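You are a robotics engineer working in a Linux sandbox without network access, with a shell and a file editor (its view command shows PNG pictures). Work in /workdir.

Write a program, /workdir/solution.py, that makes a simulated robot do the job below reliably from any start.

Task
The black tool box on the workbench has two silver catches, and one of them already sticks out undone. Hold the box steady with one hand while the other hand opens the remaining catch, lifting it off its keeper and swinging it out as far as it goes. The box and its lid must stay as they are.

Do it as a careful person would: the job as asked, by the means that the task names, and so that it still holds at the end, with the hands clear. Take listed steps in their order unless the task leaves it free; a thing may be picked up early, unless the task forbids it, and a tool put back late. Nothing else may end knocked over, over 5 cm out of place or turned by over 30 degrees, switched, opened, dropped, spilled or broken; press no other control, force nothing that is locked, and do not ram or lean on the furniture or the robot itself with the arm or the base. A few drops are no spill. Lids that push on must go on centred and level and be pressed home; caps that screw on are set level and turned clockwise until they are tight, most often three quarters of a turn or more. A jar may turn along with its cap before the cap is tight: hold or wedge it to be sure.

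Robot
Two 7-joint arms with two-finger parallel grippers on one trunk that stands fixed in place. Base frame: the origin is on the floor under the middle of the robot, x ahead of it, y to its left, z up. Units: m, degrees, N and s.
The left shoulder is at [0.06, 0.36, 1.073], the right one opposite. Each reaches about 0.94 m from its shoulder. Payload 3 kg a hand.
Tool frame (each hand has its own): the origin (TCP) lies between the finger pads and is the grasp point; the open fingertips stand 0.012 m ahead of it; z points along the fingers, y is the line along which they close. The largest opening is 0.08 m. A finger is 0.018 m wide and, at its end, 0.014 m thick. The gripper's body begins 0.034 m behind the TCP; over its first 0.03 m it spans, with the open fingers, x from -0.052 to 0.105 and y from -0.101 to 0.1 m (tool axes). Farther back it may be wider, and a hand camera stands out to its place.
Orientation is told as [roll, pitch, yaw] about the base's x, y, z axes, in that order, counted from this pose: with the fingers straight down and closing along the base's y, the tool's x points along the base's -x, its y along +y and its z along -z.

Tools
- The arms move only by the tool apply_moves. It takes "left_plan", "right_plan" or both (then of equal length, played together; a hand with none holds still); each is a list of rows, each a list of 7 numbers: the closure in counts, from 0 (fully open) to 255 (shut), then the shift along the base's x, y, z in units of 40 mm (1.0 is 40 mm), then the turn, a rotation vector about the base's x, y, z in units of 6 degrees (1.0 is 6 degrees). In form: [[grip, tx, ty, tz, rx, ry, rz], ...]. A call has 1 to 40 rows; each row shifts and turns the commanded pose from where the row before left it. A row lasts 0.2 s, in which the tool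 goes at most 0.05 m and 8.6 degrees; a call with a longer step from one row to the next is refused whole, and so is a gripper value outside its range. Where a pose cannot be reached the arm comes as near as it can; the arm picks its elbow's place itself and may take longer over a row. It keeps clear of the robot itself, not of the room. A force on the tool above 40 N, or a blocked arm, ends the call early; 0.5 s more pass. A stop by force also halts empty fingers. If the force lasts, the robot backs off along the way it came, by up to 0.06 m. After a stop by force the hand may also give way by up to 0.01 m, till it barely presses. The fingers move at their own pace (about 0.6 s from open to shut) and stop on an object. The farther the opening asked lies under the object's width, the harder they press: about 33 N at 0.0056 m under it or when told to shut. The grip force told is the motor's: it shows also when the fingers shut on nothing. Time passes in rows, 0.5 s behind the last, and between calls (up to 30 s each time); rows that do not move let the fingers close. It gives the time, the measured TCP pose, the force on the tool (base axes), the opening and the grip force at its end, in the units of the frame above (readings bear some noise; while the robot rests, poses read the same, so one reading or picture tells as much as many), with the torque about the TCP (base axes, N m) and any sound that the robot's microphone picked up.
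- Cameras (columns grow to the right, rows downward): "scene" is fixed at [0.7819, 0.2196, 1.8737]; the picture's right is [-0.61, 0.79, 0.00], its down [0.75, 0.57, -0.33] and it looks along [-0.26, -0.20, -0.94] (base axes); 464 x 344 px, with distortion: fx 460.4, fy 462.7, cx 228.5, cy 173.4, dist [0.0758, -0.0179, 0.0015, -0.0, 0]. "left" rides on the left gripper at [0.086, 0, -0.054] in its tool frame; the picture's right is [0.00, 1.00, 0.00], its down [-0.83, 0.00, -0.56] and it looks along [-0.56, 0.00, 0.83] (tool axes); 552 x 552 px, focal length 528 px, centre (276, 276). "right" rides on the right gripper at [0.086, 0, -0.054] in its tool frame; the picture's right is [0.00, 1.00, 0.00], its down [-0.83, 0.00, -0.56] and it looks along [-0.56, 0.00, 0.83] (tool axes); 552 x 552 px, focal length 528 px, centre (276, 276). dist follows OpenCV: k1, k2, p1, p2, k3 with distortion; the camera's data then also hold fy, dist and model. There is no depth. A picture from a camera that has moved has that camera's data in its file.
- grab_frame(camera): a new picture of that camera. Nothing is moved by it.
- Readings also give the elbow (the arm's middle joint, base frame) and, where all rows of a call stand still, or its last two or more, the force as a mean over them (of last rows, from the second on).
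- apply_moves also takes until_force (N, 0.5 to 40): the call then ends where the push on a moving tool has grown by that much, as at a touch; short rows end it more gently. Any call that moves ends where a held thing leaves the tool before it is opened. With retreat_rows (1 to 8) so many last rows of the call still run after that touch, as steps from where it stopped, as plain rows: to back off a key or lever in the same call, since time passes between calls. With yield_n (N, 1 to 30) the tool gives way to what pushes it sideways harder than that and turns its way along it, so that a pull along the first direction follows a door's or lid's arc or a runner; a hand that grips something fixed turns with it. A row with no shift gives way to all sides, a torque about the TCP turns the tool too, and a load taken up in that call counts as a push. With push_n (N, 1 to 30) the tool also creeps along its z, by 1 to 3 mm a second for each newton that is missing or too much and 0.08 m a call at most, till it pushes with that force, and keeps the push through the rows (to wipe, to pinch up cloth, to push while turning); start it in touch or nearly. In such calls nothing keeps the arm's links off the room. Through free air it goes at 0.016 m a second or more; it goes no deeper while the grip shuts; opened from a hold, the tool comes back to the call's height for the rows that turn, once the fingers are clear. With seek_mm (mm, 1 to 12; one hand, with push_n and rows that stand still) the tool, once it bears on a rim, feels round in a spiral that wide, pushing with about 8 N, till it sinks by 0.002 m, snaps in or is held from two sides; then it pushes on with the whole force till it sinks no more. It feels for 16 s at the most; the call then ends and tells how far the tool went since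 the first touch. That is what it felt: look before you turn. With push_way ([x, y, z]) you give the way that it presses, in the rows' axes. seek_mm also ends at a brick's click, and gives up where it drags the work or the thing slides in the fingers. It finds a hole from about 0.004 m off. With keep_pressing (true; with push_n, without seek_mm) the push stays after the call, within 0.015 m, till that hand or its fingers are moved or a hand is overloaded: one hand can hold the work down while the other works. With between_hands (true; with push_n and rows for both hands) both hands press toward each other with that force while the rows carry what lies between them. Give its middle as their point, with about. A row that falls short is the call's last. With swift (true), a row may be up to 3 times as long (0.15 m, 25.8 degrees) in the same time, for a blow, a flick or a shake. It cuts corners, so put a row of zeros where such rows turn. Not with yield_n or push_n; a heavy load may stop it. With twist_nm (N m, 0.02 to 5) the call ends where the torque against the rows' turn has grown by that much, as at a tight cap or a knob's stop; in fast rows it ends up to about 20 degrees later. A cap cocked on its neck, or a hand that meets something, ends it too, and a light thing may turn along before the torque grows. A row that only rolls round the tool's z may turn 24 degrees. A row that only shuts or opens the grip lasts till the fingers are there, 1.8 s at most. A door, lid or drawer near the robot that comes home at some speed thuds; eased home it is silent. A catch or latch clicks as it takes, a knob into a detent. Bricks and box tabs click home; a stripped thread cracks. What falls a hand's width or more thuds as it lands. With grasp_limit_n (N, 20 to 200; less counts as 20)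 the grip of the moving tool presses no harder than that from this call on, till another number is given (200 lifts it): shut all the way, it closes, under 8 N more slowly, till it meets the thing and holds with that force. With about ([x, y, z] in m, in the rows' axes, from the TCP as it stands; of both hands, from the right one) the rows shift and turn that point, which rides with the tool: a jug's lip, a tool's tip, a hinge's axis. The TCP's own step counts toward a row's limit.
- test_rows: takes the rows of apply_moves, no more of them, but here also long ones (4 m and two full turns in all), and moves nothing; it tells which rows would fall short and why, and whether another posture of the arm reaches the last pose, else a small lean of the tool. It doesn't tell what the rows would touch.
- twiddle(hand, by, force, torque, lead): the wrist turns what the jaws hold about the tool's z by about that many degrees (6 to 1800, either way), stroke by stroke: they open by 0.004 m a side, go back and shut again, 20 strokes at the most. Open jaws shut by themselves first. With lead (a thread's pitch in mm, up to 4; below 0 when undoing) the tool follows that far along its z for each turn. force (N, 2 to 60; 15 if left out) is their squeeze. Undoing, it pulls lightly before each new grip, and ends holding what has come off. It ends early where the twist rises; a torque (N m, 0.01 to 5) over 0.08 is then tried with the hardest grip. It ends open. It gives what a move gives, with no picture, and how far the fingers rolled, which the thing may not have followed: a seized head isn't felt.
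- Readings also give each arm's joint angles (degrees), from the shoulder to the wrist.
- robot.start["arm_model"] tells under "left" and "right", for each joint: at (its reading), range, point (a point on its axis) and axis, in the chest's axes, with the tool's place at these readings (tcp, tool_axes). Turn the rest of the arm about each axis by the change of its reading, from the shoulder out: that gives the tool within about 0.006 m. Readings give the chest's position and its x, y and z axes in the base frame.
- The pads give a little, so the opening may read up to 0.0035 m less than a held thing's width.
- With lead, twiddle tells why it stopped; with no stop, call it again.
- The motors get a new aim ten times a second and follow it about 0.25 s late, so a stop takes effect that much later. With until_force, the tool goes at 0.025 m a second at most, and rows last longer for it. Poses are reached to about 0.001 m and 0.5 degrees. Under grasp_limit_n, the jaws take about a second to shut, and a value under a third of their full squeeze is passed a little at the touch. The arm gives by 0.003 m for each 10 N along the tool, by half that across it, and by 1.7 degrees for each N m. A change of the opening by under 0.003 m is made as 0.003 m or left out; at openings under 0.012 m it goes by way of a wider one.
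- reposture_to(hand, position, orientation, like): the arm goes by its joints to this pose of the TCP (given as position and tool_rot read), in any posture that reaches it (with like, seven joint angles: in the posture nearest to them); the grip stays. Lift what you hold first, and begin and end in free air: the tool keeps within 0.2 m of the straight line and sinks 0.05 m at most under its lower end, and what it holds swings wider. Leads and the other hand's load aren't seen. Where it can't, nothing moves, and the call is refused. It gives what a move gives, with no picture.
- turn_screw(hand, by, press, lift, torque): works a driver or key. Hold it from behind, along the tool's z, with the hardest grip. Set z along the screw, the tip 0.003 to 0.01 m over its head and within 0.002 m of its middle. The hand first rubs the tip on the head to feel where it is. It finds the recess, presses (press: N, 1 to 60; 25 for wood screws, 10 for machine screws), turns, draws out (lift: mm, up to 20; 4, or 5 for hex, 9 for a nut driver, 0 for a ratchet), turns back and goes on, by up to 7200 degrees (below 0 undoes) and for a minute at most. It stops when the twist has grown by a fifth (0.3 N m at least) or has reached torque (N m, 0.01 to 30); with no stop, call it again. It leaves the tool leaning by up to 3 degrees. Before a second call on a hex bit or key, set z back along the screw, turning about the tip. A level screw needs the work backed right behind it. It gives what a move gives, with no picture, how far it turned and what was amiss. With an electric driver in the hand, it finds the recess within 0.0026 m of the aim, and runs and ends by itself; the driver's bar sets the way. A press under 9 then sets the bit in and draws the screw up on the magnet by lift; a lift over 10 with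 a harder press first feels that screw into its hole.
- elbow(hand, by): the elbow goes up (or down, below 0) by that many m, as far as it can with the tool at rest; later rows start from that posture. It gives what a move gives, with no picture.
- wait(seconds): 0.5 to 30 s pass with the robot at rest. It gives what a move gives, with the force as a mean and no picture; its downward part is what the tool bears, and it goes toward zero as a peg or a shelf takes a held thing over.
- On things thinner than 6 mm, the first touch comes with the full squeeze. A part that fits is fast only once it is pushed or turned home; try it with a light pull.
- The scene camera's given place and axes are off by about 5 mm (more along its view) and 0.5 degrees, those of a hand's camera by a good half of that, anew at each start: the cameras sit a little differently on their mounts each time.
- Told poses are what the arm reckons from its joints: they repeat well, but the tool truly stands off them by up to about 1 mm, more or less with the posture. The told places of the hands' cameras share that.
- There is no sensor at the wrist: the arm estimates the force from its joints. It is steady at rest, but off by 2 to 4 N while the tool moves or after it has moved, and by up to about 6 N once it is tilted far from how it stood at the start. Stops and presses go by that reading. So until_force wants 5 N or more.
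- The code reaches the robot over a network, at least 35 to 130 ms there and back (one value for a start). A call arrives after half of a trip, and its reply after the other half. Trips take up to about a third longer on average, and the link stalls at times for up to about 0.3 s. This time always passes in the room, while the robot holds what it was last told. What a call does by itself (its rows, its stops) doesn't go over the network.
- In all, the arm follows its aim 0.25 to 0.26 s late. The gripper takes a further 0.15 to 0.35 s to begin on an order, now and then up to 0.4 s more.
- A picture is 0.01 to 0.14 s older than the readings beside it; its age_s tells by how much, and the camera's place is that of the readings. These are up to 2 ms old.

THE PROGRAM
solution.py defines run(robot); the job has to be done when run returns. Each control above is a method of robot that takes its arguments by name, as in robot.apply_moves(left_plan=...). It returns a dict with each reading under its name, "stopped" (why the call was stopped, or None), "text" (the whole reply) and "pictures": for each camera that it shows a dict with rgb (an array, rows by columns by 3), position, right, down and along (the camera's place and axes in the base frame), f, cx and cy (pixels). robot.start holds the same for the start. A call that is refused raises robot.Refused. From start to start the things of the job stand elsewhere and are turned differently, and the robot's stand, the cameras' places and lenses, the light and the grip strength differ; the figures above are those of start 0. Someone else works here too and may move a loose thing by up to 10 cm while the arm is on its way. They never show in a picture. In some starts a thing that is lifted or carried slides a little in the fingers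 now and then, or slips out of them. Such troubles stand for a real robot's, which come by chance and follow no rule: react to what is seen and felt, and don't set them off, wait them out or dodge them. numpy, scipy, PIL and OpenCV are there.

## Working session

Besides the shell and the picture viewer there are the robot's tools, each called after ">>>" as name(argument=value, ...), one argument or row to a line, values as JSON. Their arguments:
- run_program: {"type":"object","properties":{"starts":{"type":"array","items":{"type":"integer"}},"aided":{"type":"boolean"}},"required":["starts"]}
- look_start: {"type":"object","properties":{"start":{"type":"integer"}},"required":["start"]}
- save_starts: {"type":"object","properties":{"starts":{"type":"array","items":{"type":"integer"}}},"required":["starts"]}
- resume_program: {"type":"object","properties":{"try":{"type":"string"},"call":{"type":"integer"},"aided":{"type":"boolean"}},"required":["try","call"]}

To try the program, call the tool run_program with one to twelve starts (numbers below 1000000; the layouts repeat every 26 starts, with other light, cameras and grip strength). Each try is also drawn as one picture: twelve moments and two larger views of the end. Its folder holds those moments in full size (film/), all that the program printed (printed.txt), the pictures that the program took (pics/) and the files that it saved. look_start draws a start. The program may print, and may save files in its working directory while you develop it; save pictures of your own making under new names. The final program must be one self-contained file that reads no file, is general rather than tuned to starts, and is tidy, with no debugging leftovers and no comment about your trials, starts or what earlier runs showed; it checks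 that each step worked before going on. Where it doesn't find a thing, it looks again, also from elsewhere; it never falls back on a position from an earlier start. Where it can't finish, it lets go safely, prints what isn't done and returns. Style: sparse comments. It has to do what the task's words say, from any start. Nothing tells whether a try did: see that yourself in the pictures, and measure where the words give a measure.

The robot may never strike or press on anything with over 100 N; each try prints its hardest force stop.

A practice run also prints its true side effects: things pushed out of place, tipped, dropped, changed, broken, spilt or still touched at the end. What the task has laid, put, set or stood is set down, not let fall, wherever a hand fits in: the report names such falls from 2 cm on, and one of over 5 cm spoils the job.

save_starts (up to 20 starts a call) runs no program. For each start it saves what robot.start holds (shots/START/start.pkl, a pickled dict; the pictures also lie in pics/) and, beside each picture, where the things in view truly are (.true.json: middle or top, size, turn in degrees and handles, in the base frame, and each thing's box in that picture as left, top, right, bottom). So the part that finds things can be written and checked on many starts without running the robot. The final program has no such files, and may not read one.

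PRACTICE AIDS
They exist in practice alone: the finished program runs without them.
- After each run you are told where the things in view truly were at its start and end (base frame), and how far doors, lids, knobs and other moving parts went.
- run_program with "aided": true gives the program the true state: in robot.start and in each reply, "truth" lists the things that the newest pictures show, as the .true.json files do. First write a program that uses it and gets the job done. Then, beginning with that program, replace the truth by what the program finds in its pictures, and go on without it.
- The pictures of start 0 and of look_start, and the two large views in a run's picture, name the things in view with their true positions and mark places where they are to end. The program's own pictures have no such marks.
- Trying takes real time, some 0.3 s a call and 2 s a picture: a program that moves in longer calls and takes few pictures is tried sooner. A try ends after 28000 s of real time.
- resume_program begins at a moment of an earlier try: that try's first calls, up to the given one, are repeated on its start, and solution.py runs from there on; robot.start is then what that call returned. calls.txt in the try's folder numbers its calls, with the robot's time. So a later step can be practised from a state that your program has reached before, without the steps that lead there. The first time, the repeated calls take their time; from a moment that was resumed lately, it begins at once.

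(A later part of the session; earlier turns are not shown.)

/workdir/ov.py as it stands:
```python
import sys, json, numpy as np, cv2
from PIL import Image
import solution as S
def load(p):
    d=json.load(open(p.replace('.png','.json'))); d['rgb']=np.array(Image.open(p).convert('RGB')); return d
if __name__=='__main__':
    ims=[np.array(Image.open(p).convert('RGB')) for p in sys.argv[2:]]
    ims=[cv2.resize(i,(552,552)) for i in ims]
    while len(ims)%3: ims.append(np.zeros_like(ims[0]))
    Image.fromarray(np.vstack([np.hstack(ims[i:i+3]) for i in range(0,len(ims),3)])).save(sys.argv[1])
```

>>> run_program(
  starts=[1041,1068,1095,1122,1150,1184,1211,1239,1266,1293,1322,1350],
)

```text
start 1041: the program ran to its end; ended at 71 s after 45 calls; force stops 0; side effects: none; picture: runs/012_start1041/film.png
truly, at the start (base frame, m): tool box middle [0.657, -0.035, 0.921], turned -97.0 degrees; left tool box catch middle [0.552, 0.091, 0.987], turned to 0.0 degrees (shut 0.0, open 100.0); tool box lid middle [0.654, -0.035, 1.027], turned to -0.0 degrees (shut 0.0, open 105.0); right tool box catch middle [0.5, -0.128, 0.945], turned to 100.0 degrees (shut 0.0, open 100.0); tester switch middle [0.893, -0.375, 0.896], slid to 0.0 (shut 0.0, open 0.012); right started nail middle [0.88, 0.255, 0.956], slid to 0.0 (shut 0.0, open 0.018); oak offcut middle [0.97, -0.18, 0.88], turned -90.0 degrees; left started nail middle [0.88, 0.365, 0.956], slid to 0.0 (shut 0.0, open 0.018)
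truly, at the end (base frame, m): tool box middle [0.658, -0.036, 0.922], turned -97.0 degrees; left tool box catch middle [0.529, 0.093, 0.945], turned to 99.9 degrees (shut 0.0, open 100.0); right tool box catch middle [0.501, -0.129, 0.945], turned to 100.0 degrees (shut 0.0, open 100.0)
truly, parts that move: left tool box catch turns from 0 (shut) to 100 (open) degrees: 0 at the start, 0 to 99.9 on the way, 99.9 at the end; tool box lid turns from 0 (shut) to 105 (open) degrees: -0 at the start, -0 to -0 on the way, -0 at the end; right tool box catch turns from 0 (shut) to 100 (open) degrees: 100 at the start, 100 to 100 on the way, 100 at the end; tester switch slides from 0 (shut) to 12 (open) mm: 0 at the start, 0 to 0 on the way, 0 at the end; right started nail slides from 0 (shut) to 18 (open) mm: 0 at the start, 0 to 0 on the way, 0 at the end; left started nail slides from 0 (shut) to 18 (open) mm: 0 at the start, 0 to 0 on the way, 0 at the end
Done: the catch is swung out to its stop and both hands are clear.

start 1068: the program ran to its end; ended at 70 s after 45 calls; force stops 0; side effects: none; picture: runs/012_start1068/film.png
truly, at the start (base frame, m): tool box middle [0.674, -0.021, 0.921], turned -88.0 degrees; left tool box catch middle [0.55, 0.086, 0.987], turned to 0.0 degrees (shut 0.0, open 100.0); right tool box catch middle [0.535, -0.138, 0.945], turned to 100.0 degrees (shut 0.0, open 100.0); tool box lid middle [0.671, -0.021, 1.027], turned to -0.0 degrees (shut 0.0, open 105.0); right started nail middle [0.88, 0.255, 0.956], slid to 0.0 (shut 0.0, open 0.018)
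truly, at the end (base frame, m): tool box middle [0.675, -0.021, 0.922], turned -88.0 degrees; left tool box catch middle [0.527, 0.086, 0.945], turned to 100.0 degrees (shut 0.0, open 100.0); right tool box catch middle [0.535, -0.138, 0.945], turned to 100.0 degrees (shut 0.0, open 100.0)
truly, parts that move: left tool box catch turns from 0 (shut) to 100 (open) degrees: 0 at the start, 0 to 100 on the way, 100 at the end; right tool box catch turns from 0 (shut) to 100 (open) degrees: 100 at the start, 100 to 100 on the way, 100 at the end; tool box lid turns from 0 (shut) to 105 (open) degrees: -0 at the start, -0 to -0 on the way, -0 at the end; right started nail slides from 0 (shut) to 18 (open) mm: 0 at the start, 0 to 0 on the way, 0 at the end; tester switch slides from 0 (shut) to 12 (open) mm: 0 at the start, 0 to 0 on the way, 0 at the end
Done: the catch is swung out to its stop and both hands are clear.

start 1095: the program ran to its end; ended at 76 s after 45 calls; force stops 0; side effects: none; picture: runs/012_start1095/film.png
truly, at the start (base frame, m): tool box middle [0.595, 0.002, 0.921], turned 81.0 degrees; left tool box catch middle [0.697, -0.127, 0.987], turned to 0.0 degrees (shut 0.0, open 100.0); tool box lid middle [0.598, 0.001, 1.027], turned to -0.0 degrees (shut 0.0, open 105.0); right tool box catch middle [0.754, 0.091, 0.945], turned to 100.0 degrees (shut 0.0, open 100.0); right started nail middle [0.83, 0.255, 0.956], slid to 0.0 (shut 0.0, open 0.018); left started nail middle [0.83, 0.365, 0.956], slid to 0.0 (shut 0.0, open 0.018); bench hammer middle [0.804, 0.02, 0.873], turned 88.0 degrees; block with batten middle [0.83, 0.31, 0.901], turned -90.0 degrees; tester switch middle [0.843, -0.375, 0.896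], slid to 0.0 (shut 0.0, open 0.012)
truly, at the end (base frame, m): tool box middle [0.595, 0.002, 0.922], turned 82.0 degrees; left tool box catch middle [0.722, -0.13, 0.945], turned to 100.0 degrees (shut 0.0, open 100.0)
truly, parts that move: left tool box catch turns from 0 (shut) to 100 (open) degrees: 0 at the start, 0 to 100 on the way, 100 at the end; tool box lid turns from 0 (shut) to 105 (open) degrees: -0 at the start, -0 to -0 on the way, -0 at the end; right tool box catch turns from 0 (shut) to 100 (open) degrees: 100 at the start, 100 to 100 on the way, 100 at the end; right started nail slides from 0 (shut) to 18 (open) mm: 0 at the start, 0 to 0 on the way, 0 at the end; left started nail slides from 0 (shut) to 18 (open) mm: 0 at the start, 0 to 0 on the way, 0 at the end; tester switch slides from 0 (shut) to 12 (open) mm: 0 at the start, 0 to 0 on the way, 0 at the end; third right small parts cabinet drawer slides from 0 (shut) to 125 (open) mm: 0 at the start, 0 to 0 on the way, 0 at the end; bottom right small parts cabinet drawer slides from 0 (shut) to 125 (open) mm: 0 at the start, 0 to 0 on the way, 0 at the end
Done: the catch is swung out to its stop and both hands are clear.

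start 1122: the program ran to its end; ended at 71 s after 45 calls; force stops 0; side effects: none; picture: runs/012_start1122/film.png
truly, at the start (base frame, m): tool box middle [0.699, -0.146, 0.921], turned -83.0 degrees; left tool box catch middle [0.566, -0.05, 0.987], turned to 0.0 degrees (shut 0.0, open 100.0); right tool box catch middle [0.57, -0.275, 0.945], turned to 100.0 degrees (shut 0.0, open 100.0); tool box lid middle [0.696, -0.146, 1.027], turned to -0.0 degrees (shut 0.0, open 105.0)
truly, at the end (base frame, m): tool box middle [0.698, -0.146, 0.922], turned -83.0 degrees; left tool box catch middle [0.542, -0.052, 0.945], turned to 100.0 degrees (shut 0.0, open 100.0); right tool box catch middle [0.568, -0.275, 0.945], turned to 100.0 degrees (shut 0.0, open 100.0); tool box lid middle [0.696, -0.147, 1.027], turned to -0.0 degrees (shut 0.0, open 105.0)
truly, parts that move: left tool box catch turns from 0 (shut) to 100 (open) degrees: 0 at the start, 0 to 100 on the way, 100 at the end; right tool box catch turns from 0 (shut) to 100 (open) degrees: 100 at the start, 100 to 100 on the way, 100 at the end; tool box lid turns from 0 (shut) to 105 (open) degrees: -0 at the start, -0 to -0 on the way, -0 at the end; tester switch slides from 0 (shut) to 12 (open) mm: 0 at the start, 0 to 0 on the way, 0 at the end
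Done: the catch is swung out to its stop and both hands are clear.

start 1150: the program ran to its end; ended at 71 s after 45 calls; force stops 0; side effects: none; picture: runs/012_start1150/film.png
truly, at the start (base frame, m): tool box middle [0.667, -0.083, 0.921], turned -86.0 degrees; left tool box catch middle [0.539, 0.02, 0.987], turned to 0.0 degrees (shut 0.0, open 100.0); right tool box catch middle [0.532, -0.206, 0.945], turned to 100.0 degrees (shut 0.0, open 100.0); tool box lid middle [0.664, -0.083, 1.027], turned to -0.0 degrees (shut 0.0, open 105.0); right started nail middle [0.88, 0.205, 0.956], slid to 0.0 (shut 0.0, open 0.018); left started nail middle [0.88, 0.315, 0.956], slid to 0.0 (shut 0.0, open 0.018); block with batten middle [0.88, 0.26, 0.901], turned -90.0 degrees; bench hammer middle [0.854, -0.03, 0.873], turned 88.0 degrees
truly, at the end (base frame, m): tool box middle [0.667, -0.084, 0.922], turned -86.0 degrees; left tool box catch middle [0.515, 0.018, 0.945], turned to 100.0 degrees (shut 0.0, open 100.0); right tool box catch middle [0.531, -0.205, 0.945], turned to 100.0 degrees (shut 0.0, open 100.0)
truly, parts that move: left tool box catch turns from 0 (shut) to 100 (open) degrees: 0 at the start, 0 to 100 on the way, 100 at the end; right tool box catch turns from 0 (shut) to 100 (open) degrees: 100 at the start, 100 to 100 on the way, 100 at the end; tool box lid turns from 0 (shut) to 105 (open) degrees: -0 at the start, -0 to -0 on the way, -0 at the end; right started nail slides from 0 (shut) to 18 (open) mm: 0 at the start, 0 to 0 on the way, 0 at the end; left started nail slides from 0 (shut) to 18 (open) mm: 0 at the start, 0 to 0 on the way, 0 at the end; tester switch slides from 0 (shut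) to 12 (open) mm: 0 at the start, 0 to 0 on the way, 0 at the end
Done: the catch is swung out to its stop and both hands are clear.

start 1184: the program ran to its end; ended at 69 s after 45 calls; force stops 0; side effects: none; picture: runs/012_start1184/film.png
truly, at the start (base frame, m): tool box middle [0.663, -0.126, 0.921], turned -96.0 degrees; left tool box catch middle [0.555, -0.002, 0.987], turned to 0.0 degrees (shut 0.0, open 100.0); right tool box catch middle [0.508, -0.223, 0.945], turned to 100.0 degrees (shut 0.0, open 100.0); tool box lid middle [0.66, -0.126, 1.027], turned to -0.0 degrees (shut 0.0, open 105.0); right started nail middle [0.88, 0.255, 0.956], slid to 0.0 (shut 0.0, open 0.018); left started nail middle [0.88, 0.365, 0.956], slid to 0.0 (shut 0.0, open 0.018)
truly, at the end (base frame, m): tool box middle [0.664, -0.127, 0.922], turned -96.0 degrees; left tool box catch middle [0.532, 0.0, 0.945], turned to 100.0 degrees (shut 0.0, open 100.0); right tool box catch middle [0.509, -0.223, 0.945], turned to 100.0 degrees (shut 0.0, open 100.0); tool box lid middle [0.661, -0.127, 1.027], turned to -0.0 degrees (shut 0.0, open 105.0)
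truly, parts that move: left tool box catch turns from 0 (shut) to 100 (open) degrees: 0 at the start, 0 to 100 on the way, 100 at the end; right tool box catch turns from 0 (shut) to 100 (open) degrees: 100 at the start, 100 to 100 on the way, 100 at the end; tool box lid turns from 0 (shut) to 105 (open) degrees: -0 at the start, -0 to -0 on the way, -0 at the end; right started nail slides from 0 (shut) to 18 (open) mm: 0 at the start, 0 to 0 on the way, 0 at the end; left started nail slides from 0 (shut) to 18 (open) mm: 0 at the start, 0 to 0 on the way, 0 at the end; tester switch slides from 0 (shut) to 12 (open) mm: 0 at the start, 0 to 0 on the way, 0 at the end
Done: the catch is swung out to its stop and both hands are clear.

start 1211: the program ran to its end; ended at 70 s after 45 calls; force stops 0; side effects: none; picture: runs/012_start1211/film.png
truly, at the start (base frame, m): tool box middle [0.638, -0.014, 0.921], turned -96.0 degrees; left tool box catch middle [0.531, 0.11, 0.987], turned to 0.0 degrees (shut 0.0, open 100.0); tool box lid middle [0.635, -0.014, 1.027], turned to -0.0 degrees (shut 0.0, open 105.0); right tool box catch middle [0.483, -0.11, 0.945], turned to 100.0 degrees (shut 0.0, open 100.0)
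truly, at the end (base frame, m): tool box middle [0.638, -0.014, 0.922], turned -96.0 degrees; left tool box catch middle [0.507, 0.113, 0.945], turned to 100.0 degrees (shut 0.0, open 100.0); right tool box catch middle [0.482, -0.109, 0.945], turned to 100.0 degrees (shut 0.0, open 100.0)
truly, parts that move: left tool box catch turns from 0 (shut) to 100 (open) degrees: 0 at the start, 0 to 100 on the way, 100 at the end; tool box lid turns from 0 (shut) to 105 (open) degrees: -0 at the start, -0 to -0 on the way, -0 at the end; right tool box catch turns from 0 (shut) to 100 (open) degrees: 100 at the start, 100 to 100 on the way, 100 at the end; tester switch slides from 0 (shut) to 12 (open) mm: 0 at the start, 0 to 0 on the way, 0 at the end
Done: the catch is swung out to its stop and both hands are clear.

start 1239: the program ran to its end; ended at 72 s after 45 calls; force stops 0; side effects: none; picture: runs/012_start1239/film.png
truly, at the start (base frame, m): tool box middle [0.652, 0.01, 0.921], turned -82.0 degrees; left tool box catch middle [0.517, 0.103, 0.987], turned to 0.0 degrees (shut 0.0, open 100.0); right tool box catch middle [0.526, -0.122, 0.945], turned to 100.0 degrees (shut 0.0, open 100.0); tool box lid middle [0.649, 0.009, 1.027], turned to -0.0 degrees (shut 0.0, open 105.0); left started nail middle [0.88, 0.365, 0.956], slid to 0.0 (shut 0.0, open 0.018); right started nail middle [0.88, 0.255, 0.956], slid to 0.0 (shut 0.0, open 0.018); oak offcut middle [0.97, -0.18, 0.88], turned -90.0 degrees
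truly, at the end (base frame, m): tool box middle [0.653, 0.01, 0.922], turned -82.0 degrees; left tool box catch middle [0.495, 0.1, 0.945], turned to 100.0 degrees (shut 0.0, open 100.0); right tool box catch middle [0.527, -0.122, 0.945], turned to 100.0 degrees (shut 0.0, open 100.0)
truly, parts that move: left tool box catch turns from 0 (shut) to 100 (open) degrees: 0 at the start, 0 to 100 on the way, 100 at the end; right tool box catch turns from 0 (shut) to 100 (open) degrees: 100 at the start, 100 to 100 on the way, 100 at the end; tool box lid turns from 0 (shut) to 105 (open) degrees: -0 at the start, -0 to -0 on the way, -0 at the end; left started nail slides from 0 (shut) to 18 (open) mm: 0 at the start, 0 to 0 on the way, 0 at the end; right started nail slides from 0 (shut) to 18 (open) mm: 0 at the start, 0 to 0 on the way, 0 at the end
Done: the catch is swung out to its stop and both hands are clear.

start 1266: the program ran to its end; ended at 70 s after 45 calls; force stops 0; side effects: none; picture: runs/012_start1266/film.png
truly, at the start (base frame, m): tool box middle [0.701, -0.161, 0.921], turned -99.0 degrees; left tool box catch middle [0.6, -0.032, 0.987], turned to 0.0 degrees (shut 0.0, open 100.0); right tool box catch middle [0.541, -0.249, 0.945], turned to 100.0 degrees (shut 0.0, open 100.0); tool box lid middle [0.698, -0.161, 1.027], turned to -0.0 degrees (shut 0.0, open 105.0); right started nail middle [0.93, 0.255, 0.956], slid to 0.0 (shut 0.0, open 0.018); left started nail middle [0.93, 0.365, 0.956], slid to 0.0 (shut 0.0, open 0.018); bench hammer middle [0.904, 0.02, 0.873], turned 88.0 degrees; block with batten middle [0.93, 0.31, 0.901], turned -90.0 degrees
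truly, at the end (base frame, m): tool box middle [0.702, -0.161, 0.922], turned -99.0 degrees; left tool box catch middle [0.577, -0.028, 0.945], turned to 99.9 degrees (shut 0.0, open 100.0); right tool box catch middle [0.542, -0.25, 0.945], turned to 100.0 degrees (shut 0.0, open 100.0); tool box lid middle [0.699, -0.161, 1.027], turned to -0.0 degrees (shut 0.0, open 105.0)
truly, parts that move: left tool box catch turns from 0 (shut) to 100 (open) degrees: 0 at the start, 0 to 100 on the way, 99.9 at the end; right tool box catch turns from 0 (shut) to 100 (open) degrees: 100 at the start, 100 to 100 on the way, 100 at the end; tool box lid turns from 0 (shut) to 105 (open) degrees: -0 at the start, -0 to -0 on the way, -0 at the end; right started nail slides from 0 (shut) to 18 (open) mm: 0 at the start, 0 to 0 on the way, 0 at the end; left started nail slides from 0 (shut) to 18 (open) mm: 0 at the start, 0 to 0 on the way, 0 at the end; tester switch slides from 0 (shut) to 12 (open) mm: 0 at the start, 0 to 0 on the way, 0 at the end
Done: the catch is swung out to its stop and both hands are clear.

start 1293: the program ran to its end; ended at 68 s after 45 calls; force stops 0; side effects: none; picture: runs/012_start1293/film.png
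truly, at the start (base frame, m): tool box middle [0.666, 0.074, 0.921], turned -92.0 degrees; left tool box catch middle [0.55, 0.19, 0.987], turned to 0.0 degrees (shut 0.0, open 100.0); right tool box catch middle [0.519, -0.034, 0.945], turned to 100.0 degrees (shut 0.0, open 100.0); tool box lid middle [0.663, 0.074, 1.027], turned to -0.0 degrees (shut 0.0, open 105.0)
truly, at the end (base frame, m): tool box middle [0.667, 0.074, 0.922], turned -91.0 degrees; left tool box catch middle [0.526, 0.19, 0.945], turned to 99.8 degrees (shut 0.0, open 100.0)
truly, parts that move: left tool box catch turns from 0 (shut) to 100 (open) degrees: 0 at the start, 0 to 100 on the way, 99.8 at the end; right tool box catch turns from 0 (shut) to 100 (open) degrees: 100 at the start, 100 to 100 on the way, 100 at the end; tool box lid turns from 0 (shut) to 105 (open) degrees: -0 at the start, -0 to -0 on the way, -0 at the end
Done: the catch is swung out to its stop and both hands are clear.

start 1322: the program ran to its end; ended at 73 s after 45 calls; force stops 0; side effects: none; picture: runs/012_start1322/film.png
truly, at the start (base frame, m): tool box middle [0.661, -0.041, 0.921], turned -95.0 degrees; left tool box catch middle [0.552, 0.081, 0.987], turned to 0.0 degrees (shut 0.0, open 100.0); tool box lid middle [0.658, -0.041, 1.027], turned to -0.0 degrees (shut 0.0, open 105.0); right tool box catch middle [0.507, -0.139, 0.945], turned to 100.0 degrees (shut 0.0, open 100.0); block with batten middle [0.88, 0.31, 0.901], turned -90.0 degrees
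truly, at the end (base frame, m): tool box middle [0.66, -0.041, 0.922], turned -96.0 degrees; left tool box catch middle [0.528, 0.085, 0.945], turned to 100.0 degrees (shut 0.0, open 100.0); right tool box catch middle [0.505, -0.138, 0.945], turned to 100.0 degrees (shut 0.0, open 100.0)
truly, parts that move: left tool box catch turns from 0 (shut) to 100 (open) degrees: 0 at the start, 0 to 100 on the way, 100 at the end; tool box lid turns from 0 (shut) to 105 (open) degrees: -0 at the start, -0 to -0 on the way, -0 at the end; right tool box catch turns from 0 (shut) to 100 (open) degrees: 100 at the start, 100 to 100 on the way, 100 at the end; tester switch slides from 0 (shut) to 12 (open) mm: 0 at the start, 0 to 0 on the way, 0 at the end
Done: the catch is swung out to its stop and both hands are clear.

start 1350: the program ran to its end; ended at 75 s after 45 calls; force stops 0; side effects: none; picture: runs/012_start1350/film.png
truly, at the start (base frame, m): tool box middle [0.693, 0.076, 0.921], turned -86.0 degrees; left tool box catch middle [0.565, 0.179, 0.987], turned to 0.0 degrees (shut 0.0, open 100.0); right tool box catch middle [0.558, -0.046, 0.945], turned to 100.0 degrees (shut 0.0, open 100.0); tool box lid middle [0.69, 0.076, 1.027], turned to -0.0 degrees (shut 0.0, open 105.0)
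truly, at the end (base frame, m): tool box middle [0.693, 0.076, 0.922], turned -86.0 degrees; left tool box catch middle [0.541, 0.178, 0.945], turned to 99.9 degrees (shut 0.0, open 100.0)
truly, parts that move: left tool box catch turns from 0 (shut) to 100 (open) degrees: 0 at the start, 0 to 99.9 on the way, 99.9 at the end; right tool box catch turns from 0 (shut) to 100 (open) degrees: 100 at the start, 100 to 100 on the way, 100 at the end; tool box lid turns from 0 (shut) to 105 (open) degrees: -0 at the start, -0 to -0 on the way, -0 at the end
Done: the catch is swung out to its stop and both hands are clear.
```

>>> run_program(
  starts=[52000,52031,52059,52086,52113,52140,52167,52194,52221,52250,52280,52307],
)

```text
start 52000: the program ran to its end; ended at 71 s after 45 calls; force stops 0; side effects: none; picture: runs/013_start52000/film.png
truly, at the start (base frame, m): tool box middle [0.68, 0.097, 0.921], turned -90.0 degrees; left tool box catch middle [0.56, 0.209, 0.987], turned to 0.0 degrees (shut 0.0, open 100.0); right tool box catch middle [0.536, -0.015, 0.945], turned to 100.0 degrees (shut 0.0, open 100.0); tool box lid middle [0.677, 0.097, 1.027], turned to -0.0 degrees (shut 0.0, open 105.0)
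truly, at the end (base frame, m): tool box middle [0.679, 0.097, 0.922], turned -90.0 degrees; left tool box catch middle [0.536, 0.209, 0.945], turned to 100.0 degrees (shut 0.0, open 100.0)
truly, parts that move: left tool box catch turns from 0 (shut) to 100 (open) degrees: 0 at the start, 0 to 100 on the way, 100 at the end; right tool box catch turns from 0 (shut) to 100 (open) degrees: 100 at the start, 100 to 100 on the way, 100 at the end; tool box lid turns from 0 (shut) to 105 (open) degrees: -0 at the start, -0 to -0 on the way, -0 at the end
Done: the catch is swung out to its stop and both hands are clear.

start 52031: the program ran to its end; ended at 71 s after 45 calls; force stops 0; side effects: none; picture: runs/013_start52031/film.png
truly, at the start (base frame, m): tool box middle [0.646, -0.059, 0.921], turned -84.0 degrees; left tool box catch middle [0.515, 0.039, 0.987], turned to 0.0 degrees (shut 0.0, open 100.0); tool box lid middle [0.643, -0.059, 1.027], turned to -0.0 degrees (shut 0.0, open 105.0); right tool box catch middle [0.515, -0.186, 0.945], turned to 100.0 degrees (shut 0.0, open 100.0); right started nail middle [0.88, 0.205, 0.956], slid to 0.0 (shut 0.0, open 0.018); left started nail middle [0.88, 0.315, 0.956], slid to 0.0 (shut 0.0, open 0.018)
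truly, at the end (base frame, m): tool box middle [0.645, -0.059, 0.922], turned -84.0 degrees; left tool box catch middle [0.49, 0.038, 0.945], turned to 100.0 degrees (shut 0.0, open 100.0); right tool box catch middle [0.512, -0.185, 0.945], turned to 100.0 degrees (shut 0.0, open 100.0); vice screw bar middle [0.485, 0.7, 0.906], turned to 0.0 degrees (shut 0.0, open 200.0)
truly, parts that move: left tool box catch turns from 0 (shut) to 100 (open) degrees: 0 at the start, 0 to 100 on the way, 100 at the end; tool box lid turns from 0 (shut) to 105 (open) degrees: -0 at the start, -0 to -0 on the way, -0 at the end; right tool box catch turns from 0 (shut) to 100 (open) degrees: 100 at the start, 100 to 100 on the way, 100 at the end; right started nail slides from 0 (shut) to 18 (open) mm: 0 at the start, 0 to 0 on the way, 0 at the end; left started nail slides from 0 (shut) to 18 (open) mm: 0 at the start, 0 to 0 on the way, 0 at the end; vice screw bar turns from 0 (shut) to 200 (open) degrees: 0 at the start, 0 to 0 on the way, 0 at the end; tester switch slides from 0 (shut) to 12 (open) mm: 0 at the start, 0 to 0 on the way, 0 at the end
Done: the catch is swung out to its stop and both hands are clear.

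start 52059: the program ran to its end; ended at 72 s after 45 calls; force stops 0; side effects: none; picture: runs/013_start52059/film.png
truly, at the start (base frame, m): tool box middle [0.645, -0.209, 0.921], turned -89.0 degrees; left tool box catch middle [0.523, -0.099, 0.987], turned to 0.0 degrees (shut 0.0, open 100.0); right tool box catch middle [0.503, -0.324, 0.945], turned to 100.0 degrees (shut 0.0, open 100.0); tool box lid middle [0.642, -0.209, 1.027], turned to -0.0 degrees (shut 0.0, open 105.0); right started nail middle [0.88, 0.255, 0.956], slid to 0.0 (shut 0.0, open 0.018); bench hammer middle [0.854, 0.02, 0.873], turned 88.0 degrees; steel plate middle [0.94, 0.05, 0.866], turned -90.0 degrees; block with batten middle [0.88, 0.31, 0.901], turned -90.0 degrees
truly, at the end (base frame, m): tool box middle [0.645, -0.21, 0.922], turned -89.0 degrees; left tool box catch middle [0.5, -0.1, 0.945], turned to 100.0 degrees (shut 0.0, open 100.0); right tool box catch middle [0.503, -0.324, 0.945], turned to 100.0 degrees (shut 0.0, open 100.0); tool box lid middle [0.643, -0.21, 1.027], turned to -0.0 degrees (shut 0.0, open 105.0)
truly, parts that move: left tool box catch turns from 0 (shut) to 100 (open) degrees: 0 at the start, 0 to 100 on the way, 100 at the end; right tool box catch turns from 0 (shut) to 100 (open) degrees: 100 at the start, 100 to 100 on the way, 100 at the end; tool box lid turns from 0 (shut) to 105 (open) degrees: -0 at the start, -0 to -0 on the way, -0 at the end; right started nail slides from 0 (shut) to 18 (open) mm: 0 at the start, 0 to 0 on the way, 0 at the end; tester switch slides from 0 (shut) to 12 (open) mm: 0 at the start, 0 to 0 on the way, 0 at the end
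Done: the catch is swung out to its stop and both hands are clear.

start 52086: the program ran to its end; ended at 69 s after 45 calls; force stops 0; side effects: none; picture: runs/013_start52086/film.png
truly, at the start (base frame, m): tool box middle [0.63, 0.15, 0.921], turned -91.0 degrees; left tool box catch middle [0.512, 0.264, 0.987], turned to 0.0 degrees (shut 0.0, open 100.0); right tool box catch middle [0.484, 0.041, 0.945], turned to 100.0 degrees (shut 0.0, open 100.0); tool box lid middle [0.627, 0.15, 1.027], turned to -0.0 degrees (shut 0.0, open 105.0)
truly, at the end (base frame, m): tool box middle [0.628, 0.15, 0.922], turned -92.0 degrees; left tool box catch middle [0.488, 0.266, 0.945], turned to 100.0 degrees (shut 0.0, open 100.0); tool box lid middle [0.626, 0.15, 1.027], turned to -0.0 degrees (shut 0.0, open 105.0)
truly, parts that move: left tool box catch turns from 0 (shut) to 100 (open) degrees: 0 at the start, 0 to 100 on the way, 100 at the end; right tool box catch turns from 0 (shut) to 100 (open) degrees: 100 at the start, 100 to 100 on the way, 100 at the end; tool box lid turns from 0 (shut) to 105 (open) degrees: -0 at the start, -0 to -0 on the way, -0 at the end
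Done: the catch is swung out to its stop and both hands are clear.

start 52113: the program ran to its end; ended at 68 s after 45 calls; force stops 0; side effects: none; picture: runs/013_start52113/film.png
truly, at the start (base frame, m): tool box middle [0.708, 0.11, 0.921], turned -82.0 degrees; left tool box catch middle [0.574, 0.204, 0.987], turned to 0.0 degrees (shut 0.0, open 100.0); right tool box catch middle [0.581, -0.021, 0.945], turned to 100.0 degrees (shut 0.0, open 100.0); tool box lid middle [0.705, 0.11, 1.027], turned to -0.0 degrees (shut 0.0, open 105.0)
truly, at the end (base frame, m): tool box middle [0.705, 0.11, 0.922], turned -82.0 degrees; left tool box catch middle [0.547, 0.2, 0.945], turned to 100.0 degrees (shut 0.0, open 100.0); tool box lid middle [0.703, 0.11, 1.027], turned to -0.0 degrees (shut 0.0, open 105.0); right tool box catch middle [0.579, -0.021, 0.945], turned to 100.0 degrees (shut 0.0, open 100.0); bench hammer middle [0.904, 0.02, 0.873], turned 88.0 degrees; steel plate middle [0.99, 0.05, 0.866], turned -90.0 degrees; block with batten middle [0.93, 0.31, 0.901], turned -90.0 degrees
truly, parts that move: left tool box catch turns from 0 (shut) to 100 (open) degrees: 0 at the start, 0 to 100 on the way, 100 at the end; right tool box catch turns from 0 (shut) to 100 (open) degrees: 100 at the start, 100 to 100 on the way, 100 at the end; tool box lid turns from 0 (shut) to 105 (open) degrees: -0 at the start, -0 to -0 on the way, -0 at the end
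Done: the catch is swung out to its stop and both hands are clear.

start 52140: the program ran to its end; ended at 70 s after 45 calls; force stops 0; side effects: none; picture: runs/013_start52140/film.png
truly, at the start (base frame, m): tool box middle [0.638, -0.028, 0.921], turned -96.0 degrees; left tool box catch middle [0.531, 0.096, 0.987], turned to 0.0 degrees (shut 0.0, open 100.0); tool box lid middle [0.635, -0.028, 1.027], turned to -0.0 degrees (shut 0.0, open 105.0); right tool box catch middle [0.483, -0.124, 0.945], turned to 100.0 degrees (shut 0.0, open 100.0); tester switch middle [0.893, -0.375, 0.896], slid to 0.0 (shut 0.0, open 0.012); right started nail middle [0.88, 0.255, 0.956], slid to 0.0 (shut 0.0, open 0.018); left started nail middle [0.88, 0.365, 0.956], slid to 0.0 (shut 0.0, open 0.018)
truly, at the end (base frame, m): tool box middle [0.637, -0.028, 0.922], turned -97.0 degrees; left tool box catch middle [0.507, 0.099, 0.945], turned to 100.0 degrees (shut 0.0, open 100.0); right tool box catch middle [0.481, -0.123, 0.945], turned to 100.0 degrees (shut 0.0, open 100.0)
truly, parts that move: left tool box catch turns from 0 (shut) to 100 (open) degrees: 0 at the start, 0 to 100 on the way, 100 at the end; tool box lid turns from 0 (shut) to 105 (open) degrees: -0 at the start, -0 to -0 on the way, -0 at the end; right tool box catch turns from 0 (shut) to 100 (open) degrees: 100 at the start, 100 to 100 on the way, 100 at the end; tester switch slides from 0 (shut) to 12 (open) mm: 0 at the start, 0 to 0 on the way, 0 at the end; right started nail slides from 0 (shut) to 18 (open) mm: 0 at the start, 0 to 0 on the way, 0 at the end; left started nail slides from 0 (shut) to 18 (open) mm: 0 at the start, 0 to 0 on the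 way, 0 at the end
Done: the catch is swung out to its stop and both hands are clear.

start 52167: the program ran to its end; ended at 70 s after 45 calls; force stops 0; side effects: none; picture: runs/013_start52167/film.png
truly, at the start (base frame, m): tool box middle [0.662, -0.199, 0.921], turned -87.0 degrees; left tool box catch middle [0.535, -0.095, 0.987], turned to 0.0 degrees (shut 0.0, open 100.0); right tool box catch middle [0.525, -0.32, 0.945], turned to 100.0 degrees (shut 0.0, open 100.0); tool box lid middle [0.659, -0.199, 1.027], turned to -0.0 degrees (shut 0.0, open 105.0); right started nail middle [0.88, 0.205, 0.956], slid to 0.0 (shut 0.0, open 0.018); left started nail middle [0.88, 0.315, 0.956], slid to 0.0 (shut 0.0, open 0.018); bench hammer middle [0.854, -0.03, 0.873], turned 88.0 degrees; block with batten middle [0.88, 0.26, 0.901], turned -90.0 degrees; tester switch middle [0.893, -0.425, 0.896], slid to 0.0 (shut 0.0, open 0.012)
truly, at the end (base frame, m): tool box middle [0.662, -0.199, 0.922], turned -87.0 degrees; left tool box catch middle [0.512, -0.096, 0.945], turned to 100.0 degrees (shut 0.0, open 100.0); right tool box catch middle [0.525, -0.32, 0.945], turned to 100.0 degrees (shut 0.0, open 100.0); tool box lid middle [0.66, -0.199, 1.027], turned to -0.0 degrees (shut 0.0, open 105.0)
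truly, parts that move: left tool box catch turns from 0 (shut) to 100 (open) degrees: 0 at the start, 0 to 100 on the way, 100 at the end; right tool box catch turns from 0 (shut) to 100 (open) degrees: 100 at the start, 100 to 100 on the way, 100 at the end; tool box lid turns from 0 (shut) to 105 (open) degrees: -0 at the start, -0 to -0 on the way, -0 at the end; right started nail slides from 0 (shut) to 18 (open) mm: 0 at the start, 0 to 0 on the way, 0 at the end; left started nail slides from 0 (shut) to 18 (open) mm: 0 at the start, 0 to 0 on the way, 0 at the end; tester switch slides from 0 (shut) to 12 (open) mm: 0 at the start, 0 to 0 on the way, 0 at the end
Done: the catch is swung out to its stop and both hands are clear.

start 52194: the program ran to its end; ended at 72 s after 45 calls; force stops 0; side effects: none; picture: runs/013_start52194/film.png
truly, at the start (base frame, m): tool box middle [0.717, -0.074, 0.921], turned -91.0 degrees; left tool box catch middle [0.599, 0.04, 0.987], turned to 0.0 degrees (shut 0.0, open 100.0); right tool box catch middle [0.572, -0.184, 0.945], turned to 100.0 degrees (shut 0.0, open 100.0); tool box lid middle [0.714, -0.074, 1.027], turned to -0.0 degrees (shut 0.0, open 105.0)
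truly, at the end (base frame, m): tool box middle [0.716, -0.074, 0.922], turned -91.0 degrees; left tool box catch middle [0.574, 0.041, 0.945], turned to 100.0 degrees (shut 0.0, open 100.0); right tool box catch middle [0.57, -0.183, 0.945], turned to 100.0 degrees (shut 0.0, open 100.0)
truly, parts that move: left tool box catch turns from 0 (shut) to 100 (open) degrees: 0 at the start, 0 to 100 on the way, 100 at the end; right tool box catch turns from 0 (shut) to 100 (open) degrees: 100 at the start, 100 to 100 on the way, 100 at the end; tool box lid turns from 0 (shut) to 105 (open) degrees: -0 at the start, -0 to -0 on the way, -0 at the end; tester switch slides from 0 (shut) to 12 (open) mm: 0 at the start, 0 to 0 on the way, 0 at the end
Done: the catch is swung out to its stop and both hands are clear.

start 52221: the program ran to its end; ended at 71 s after 45 calls; force stops 0; side effects: none; picture: runs/013_start52221/film.png
truly, at the start (base frame, m): tool box middle [0.58, -0.176, 0.921], turned -92.0 degrees; left tool box catch middle [0.463, -0.06, 0.987], turned to 0.0 degrees (shut 0.0, open 100.0); tool box lid middle [0.577, -0.176, 1.027], turned to -0.0 degrees (shut 0.0, open 105.0); right tool box catch middle [0.433, -0.284, 0.945], turned to 100.0 degrees (shut 0.0, open 100.0); right started nail middle [0.83, 0.255, 0.956], slid to 0.0 (shut 0.0, open 0.018); bench hammer middle [0.804, 0.02, 0.873], turned 88.0 degrees; block with batten middle [0.83, 0.31, 0.901], turned -90.0 degrees; tester switch middle [0.843, -0.375, 0.896], slid to 0.0 (shut 0.0, open 0.012)
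truly, at the end (base frame, m): tool box middle [0.58, -0.176, 0.922], turned -92.0 degrees; left tool box catch middle [0.44, -0.06, 0.945], turned to 99.6 degrees (shut 0.0, open 100.0); right tool box catch middle [0.433, -0.284, 0.945], turned to 100.0 degrees (shut 0.0, open 100.0); tool box lid middle [0.577, -0.176, 1.027], turned to -0.0 degrees (shut 0.0, open 105.0)
truly, parts that move: left tool box catch turns from 0 (shut) to 100 (open) degrees: 0 at the start, 0 to 100 on the way, 99.6 at the end; tool box lid turns from 0 (shut) to 105 (open) degrees: -0 at the start, -0 to -0 on the way, -0 at the end; right tool box catch turns from 0 (shut) to 100 (open) degrees: 100 at the start, 100 to 100 on the way, 100 at the end; right started nail slides from 0 (shut) to 18 (open) mm: 0 at the start, 0 to 0 on the way, 0 at the end; tester switch slides from 0 (shut) to 12 (open) mm: 0 at the start, 0 to 0 on the way, 0 at the end
Done: the catch is swung out to its stop and both hands are clear.

start 52250: the program ran to its end; ended at 70 s after 45 calls; force stops 0; side effects: none; picture: runs/013_start52250/film.png
truly, at the start (base frame, m): tool box middle [0.653, -0.094, 0.921], turned -100.0 degrees; left tool box catch middle [0.553, 0.036, 0.987], turned to 0.0 degrees (shut 0.0, open 100.0); right tool box catch middle [0.492, -0.181, 0.945], turned to 100.0 degrees (shut 0.0, open 100.0); tool box lid middle [0.65, -0.094, 1.027], turned to -0.0 degrees (shut 0.0, open 105.0); right started nail middle [0.88, 0.305, 0.956], slid to 0.0 (shut 0.0, open 0.018)
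truly, at the end (base frame, m): tool box middle [0.651, -0.094, 0.922], turned -100.0 degrees; left tool box catch middle [0.529, 0.041, 0.945], turned to 99.8 degrees (shut 0.0, open 100.0); right tool box catch middle [0.49, -0.18, 0.945], turned to 100.0 degrees (shut 0.0, open 100.0)
truly, parts that move: left tool box catch turns from 0 (shut) to 100 (open) degrees: 0 at the start, 0 to 100 on the way, 99.8 at the end; right tool box catch turns from 0 (shut) to 100 (open) degrees: 100 at the start, 100 to 100 on the way, 100 at the end; tool box lid turns from 0 (shut) to 105 (open) degrees: -0 at the start, -0 to -0 on the way, -0 at the end; right started nail slides from 0 (shut) to 18 (open) mm: 0 at the start, 0 to 0 on the way, 0 at the end; tester switch slides from 0 (shut) to 12 (open) mm: 0 at the start, 0 to 0 on the way, 0 at the end
Done: the catch is swung out to its stop and both hands are clear.

start 52280: the program ran to its end; ended at 71 s after 45 calls; force stops 0; side effects: none; picture: runs/013_start52280/film.png
truly, at the start (base frame, m): tool box middle [0.659, -0.021, 0.921], turned -83.0 degrees; left tool box catch middle [0.527, 0.076, 0.987], turned to 0.0 degrees (shut 0.0, open 100.0); right tool box catch middle [0.53, -0.15, 0.945], turned to 100.0 degrees (shut 0.0, open 100.0); tool box lid middle [0.656, -0.021, 1.027], turned to -0.0 degrees (shut 0.0, open 105.0); left started nail middle [0.88, 0.315, 0.956], slid to 0.0 (shut 0.0, open 0.018); right started nail middle [0.88, 0.205, 0.956], slid to 0.0 (shut 0.0, open 0.018); block with batten middle [0.88, 0.26, 0.901], turned -90.0 degrees; stop's hex bolt middle [0.87, 0.46, 0.89], turned to 0.0 degrees (shut 0.0, open 540.0)
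truly, at the end (base frame, m): tool box middle [0.659, -0.022, 0.922], turned -83.0 degrees; left tool box catch middle [0.502, 0.073, 0.945], turned to 100.0 degrees (shut 0.0, open 100.0); right tool box catch middle [0.529, -0.15, 0.945], turned to 100.0 degrees (shut 0.0, open 100.0); vice screw bar middle [0.485, 0.7, 0.906], turned to 0.0 degrees (shut 0.0, open 200.0)
truly, parts that move: left tool box catch turns from 0 (shut) to 100 (open) degrees: 0 at the start, 0 to 100 on the way, 100 at the end; right tool box catch turns from 0 (shut) to 100 (open) degrees: 100 at the start, 100 to 100 on the way, 100 at the end; tool box lid turns from 0 (shut) to 105 (open) degrees: -0 at the start, -0 to -0 on the way, -0 at the end; left started nail slides from 0 (shut) to 18 (open) mm: 0 at the start, 0 to 0 on the way, 0 at the end; right started nail slides from 0 (shut) to 18 (open) mm: 0 at the start, 0 to 0 on the way, 0 at the end; stop's hex bolt turns from 0 (shut) to 540 (open) degrees: 0 at the start, 0 to 0 on the way, 0 at the end; vice screw bar turns from 0 (shut) to 200 (open) degrees: 0 at the start, 0 to 0 on the way, 0 at the end
Done: the catch is swung out to its stop and both hands are clear.

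start 52307: the program ran to its end; ended at 69 s after 45 calls; force stops 0; side effects: none; picture: runs/013_start52307/film.png
truly, at the start (base frame, m): tool box middle [0.587, 0.107, 0.921], turned -93.0 degrees; left tool box catch middle [0.474, 0.226, 0.987], turned to 0.0 degrees (shut 0.0, open 100.0); tool box lid middle [0.584, 0.107, 1.027], turned to -0.0 degrees (shut 0.0, open 105.0); right tool box catch middle [0.437, 0.004, 0.945], turned to 100.0 degrees (shut 0.0, open 100.0)
truly, at the end (base frame, m): tool box middle [0.588, 0.107, 0.922], turned -93.0 degrees; left tool box catch middle [0.451, 0.227, 0.945], turned to 100.0 degrees (shut 0.0, open 100.0); tool box lid middle [0.586, 0.107, 1.027], turned to -0.0 degrees (shut 0.0, open 105.0)
truly, parts that move: left tool box catch turns from 0 (shut) to 100 (open) degrees: 0 at the start, 0 to 100 on the way, 100 at the end; tool box lid turns from 0 (shut) to 105 (open) degrees: -0 at the start, -0 to -0 on the way, -0 at the end; right tool box catch turns from 0 (shut) to 100 (open) degrees: 100 at the start, 100 to 100 on the way, 100 at the end
Done: the catch is swung out to its stop and both hands are clear.
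```

>>> run_program(
  starts=[780023,780051,780055,780081],
)

```text
start 780023: the program ran to its end; ended at 87 s after 54 calls; force stops 0; side effects: none; picture: runs/014_start780023/film.png
truly, at the start (base frame, m): tool box middle [0.714, 0.038, 0.921], turned -91.0 degrees; left tool box catch middle [0.597, 0.153, 0.987], turned to 0.0 degrees (shut 0.0, open 100.0); right tool box catch middle [0.568, -0.071, 0.945], turned to 100.0 degrees (shut 0.0, open 100.0); tool box lid middle [0.711, 0.038, 1.027], turned to -0.0 degrees (shut 0.0, open 105.0)
truly, at the end (base frame, m): tool box middle [0.713, 0.038, 0.922], turned -92.0 degrees; left tool box catch middle [0.573, 0.155, 0.945], turned to 100.0 degrees (shut 0.0, open 100.0)
truly, parts that move: left tool box catch turns from 0 (shut) to 100 (open) degrees: 0 at the start, 0 to 100 on the way, 100 at the end; right tool box catch turns from 0 (shut) to 100 (open) degrees: 100 at the start, 100 to 100 on the way, 100 at the end; tool box lid turns from 0 (shut) to 105 (open) degrees: -0 at the start, -0 to -0 on the way, -0 at the end
Done: the catch is swung out to its stop and both hands are clear.

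start 780051: the program ran to its end; ended at 70 s after 45 calls; force stops 0; side effects: none; picture: runs/014_start780051/film.png
truly, at the start (base frame, m): tool box middle [0.712, -0.012, 0.921], turned -88.0 degrees; left tool box catch middle [0.588, 0.095, 0.987], turned to 0.0 degrees (shut 0.0, open 100.0); tool box lid middle [0.709, -0.012, 1.027], turned to -0.0 degrees (shut 0.0, open 105.0); right tool box catch middle [0.573, -0.13, 0.945], turned to 100.0 degrees (shut 0.0, open 100.0)
truly, at the end (base frame, m): tool box middle [0.712, -0.012, 0.922], turned -87.0 degrees; left tool box catch middle [0.564, 0.093, 0.945], turned to 100.0 degrees (shut 0.0, open 100.0); right tool box catch middle [0.573, -0.13, 0.945], turned to 100.0 degrees (shut 0.0, open 100.0)
truly, parts that move: left tool box catch turns from 0 (shut) to 100 (open) degrees: 0 at the start, 0 to 100 on the way, 100 at the end; tool box lid turns from 0 (shut) to 105 (open) degrees: -0 at the start, -0 to -0 on the way, -0 at the end; right tool box catch turns from 0 (shut) to 100 (open) degrees: 100 at the start, 100 to 100 on the way, 100 at the end; tester switch slides from 0 (shut) to 12 (open) mm: 0 at the start, 0 to 0 on the way, 0 at the end
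Done: the catch is swung out to its stop and both hands are clear.

start 780055: the program ran to its end; ended at 77 s after 45 calls; force stops 0; side effects: none; picture: runs/014_start780055/film.png
truly, at the start (base frame, m): tool box middle [0.595, 0.002, 0.921], turned 81.0 degrees; left tool box catch middle [0.697, -0.127, 0.987], turned to 0.0 degrees (shut 0.0, open 100.0); tool box lid middle [0.598, 0.002, 1.027], turned to -0.0 degrees (shut 0.0, open 105.0); right tool box catch middle [0.754, 0.091, 0.945], turned to 100.0 degrees (shut 0.0, open 100.0); right started nail middle [0.83, 0.255, 0.956], slid to 0.0 (shut 0.0, open 0.018); bench hammer middle [0.804, 0.02, 0.873], turned 88.0 degrees; block with batten middle [0.83, 0.31, 0.901], turned -90.0 degrees; tester switch middle [0.843, -0.375, 0.896], slid to 0.0 (shut 0.0, open 0.012); steel plate middle [0.89, 0.05, 0.866], turned -90.0 degrees; cartridge fuse middle [0.86, -0.545, 0.871], turned 0.0 degrees
truly, at the end (base frame, m): tool box middle [0.595, 0.002, 0.922], turned 82.0 degrees; left tool box catch middle [0.721, -0.13, 0.945], turned to 100.0 degrees (shut 0.0, open 100.0)
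truly, parts that move: left tool box catch turns from 0 (shut) to 100 (open) degrees: 0 at the start, 0 to 100 on the way, 100 at the end; tool box lid turns from 0 (shut) to 105 (open) degrees: -0 at the start, -0 to -0 on the way, -0 at the end; right tool box catch turns from 0 (shut) to 100 (open) degrees: 100 at the start, 100 to 100 on the way, 100 at the end; right started nail slides from 0 (shut) to 18 (open) mm: 0 at the start, 0 to 0 on the way, 0 at the end; tester switch slides from 0 (shut) to 12 (open) mm: 0 at the start, 0 to 0 on the way, 0 at the end; third right small parts cabinet drawer slides from 0 (shut) to 125 (open) mm: 0 at the start, 0 to 0 on the way, 0 at the end; bottom right small parts cabinet drawer slides from 0 (shut) to 125 (open) mm: 0 at the start, 0 to 0 on the way, 0 at the end
Done: the catch is swung out to its stop and both hands are clear.

start 780081: the program ran to its end; ended at 76 s after 45 calls; force stops 0; side effects: none; picture: runs/014_start780081/film.png
truly, at the start (base frame, m): tool box middle [0.595, 0.002, 0.921], turned 81.0 degrees; left tool box catch middle [0.697, -0.127, 0.987], turned to 0.0 degrees (shut 0.0, open 100.0); tool box lid middle [0.598, 0.001, 1.027], turned to -0.0 degrees (shut 0.0, open 105.0); right tool box catch middle [0.754, 0.091, 0.945], turned to 100.0 degrees (shut 0.0, open 100.0); right started nail middle [0.83, 0.255, 0.956], slid to 0.0 (shut 0.0, open 0.018); bench hammer middle [0.804, 0.02, 0.873], turned 88.0 degrees
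truly, at the end (base frame, m): tool box middle [0.596, 0.001, 0.922], turned 82.0 degrees; left tool box catch middle [0.723, -0.13, 0.945], turned to 100.0 degrees (shut 0.0, open 100.0)
truly, parts that move: left tool box catch turns from 0 (shut) to 100 (open) degrees: 0 at the start, 0 to 100 on the way, 100 at the end; tool box lid turns from 0 (shut) to 105 (open) degrees: -0 at the start, -0 to -0 on the way, -0 at the end; right tool box catch turns from 0 (shut) to 100 (open) degrees: 100 at the start, 100 to 100 on the way, 100 at the end; right started nail slides from 0 (shut) to 18 (open) mm: 0 at the start, 0 to 0 on the way, 0 at the end; tester switch slides from 0 (shut) to 12 (open) mm: 0 at the start, 0 to 0 on the way, 0 at the end; bottom right small parts cabinet drawer slides from 0 (shut) to 125 (open) mm: 0 at the start, 0 to 0 on the way, 0 at the end
Done: the catch is swung out to its stop and both hands are clear.
```

View /workdir/runs/012_start1095/film.png

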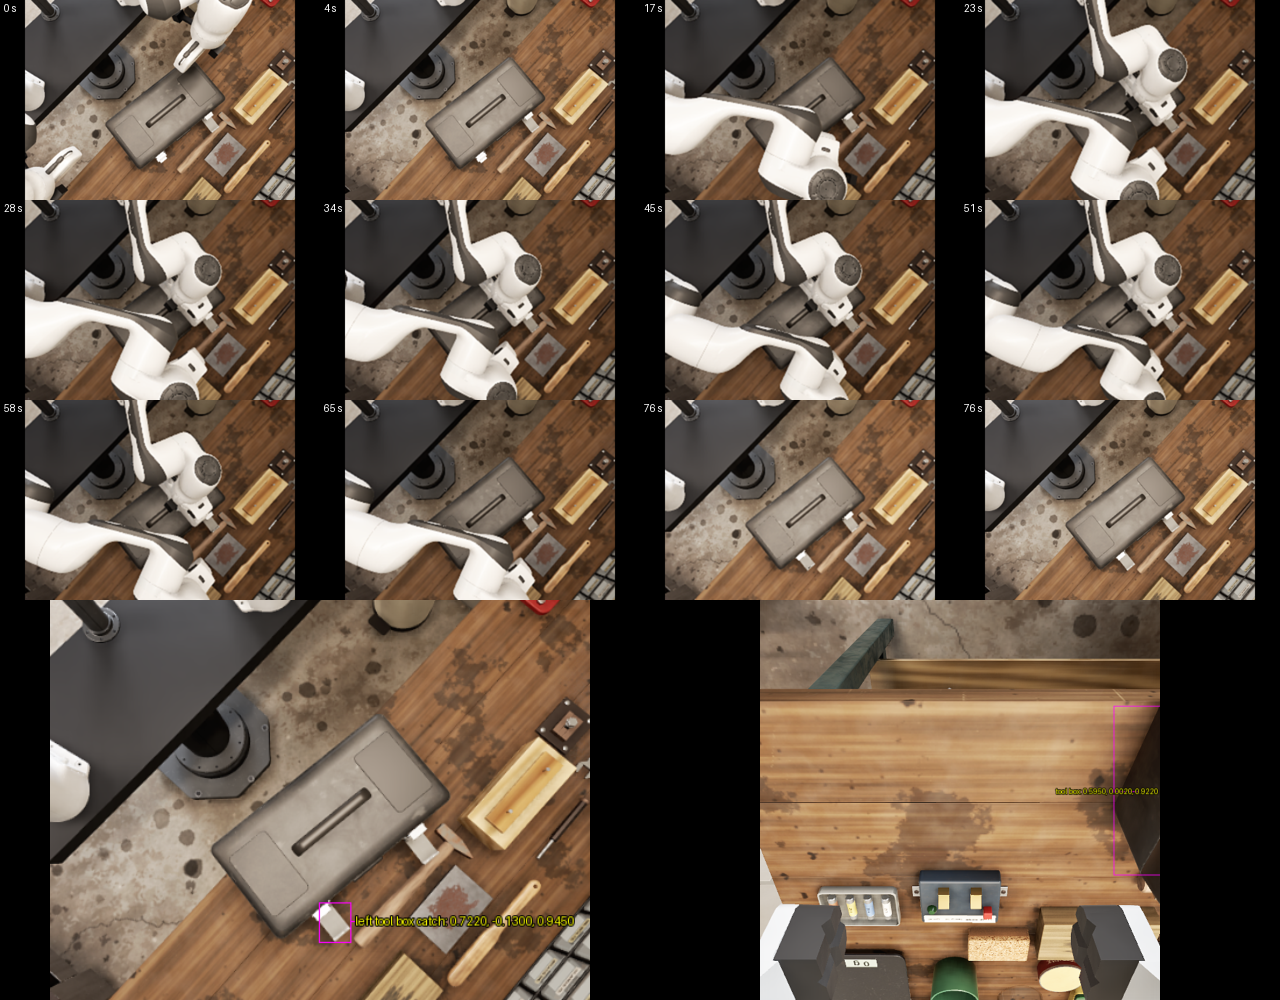

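```bash
cd /workdir && cmp solution.py runs/014_start780081/solution.py && cmp solution.py runs/012_start1041/solution.py && echo same; grep -n "print(\|open(\|#" solution.py; ls runs/014_start780023/pics/*.png | xargs -n1 basename | tr '\n' ' '; python3 ov.py m.png $(ls runs/014_start780023/pics/*.png | grep -v /000_ | sed -n '1,2p;6p')
```

```text
same
9:LID_HEIGHT = 1.04  # bench plus box; only a first guess, the lid is felt later
11:# The box, in m: a catch's hinge lies HINGE_OUT before its middle, CATCH_SIDE aside, LID_TOP under its top.
15:FAR_OUT, OPEN_ANGLE = 60.0, 96.0  # degrees of the lever; its stop is at 100
17:# Blocks in mm, in the catch's frame: origin on the hinge, x out of the box's front, y along the hinge, z up.
32:TIPS_BELOW = 0.013  # of the leaning holding hand, under its TCP
51:# ---------------------------------------------------------------- pictures
113:# ---------------------------------------------------------------- finding the lid
165:# ---------------------------------------------------------------- finding a catch
205:        # Edges that fall together in the picture share one vote.
277:# ---------------------------------------------------------------- moving
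378:            self.press(3, keep=False)  # loaded fingertips would drag the box as they open
389:# ---------------------------------------------------------------- the job
517:        # Give way to what pushes along the lever or the hinge.
561:            print(f"Setback: {trouble}.")
566:    print(f"Not done: {undone}." if undone else "Done: the catch is swung out to its stop and both hands are clear.")
000_left.png 000_right.png 000_scene.png 003_scene.png 005_right.png 008_right.png 010_right.png 014_scene.png 016_left.png 019_left.png 021_left.png 027_left.png 034_left.png 052_left.png 054_left.png 062_left.png 064_left.png 
```

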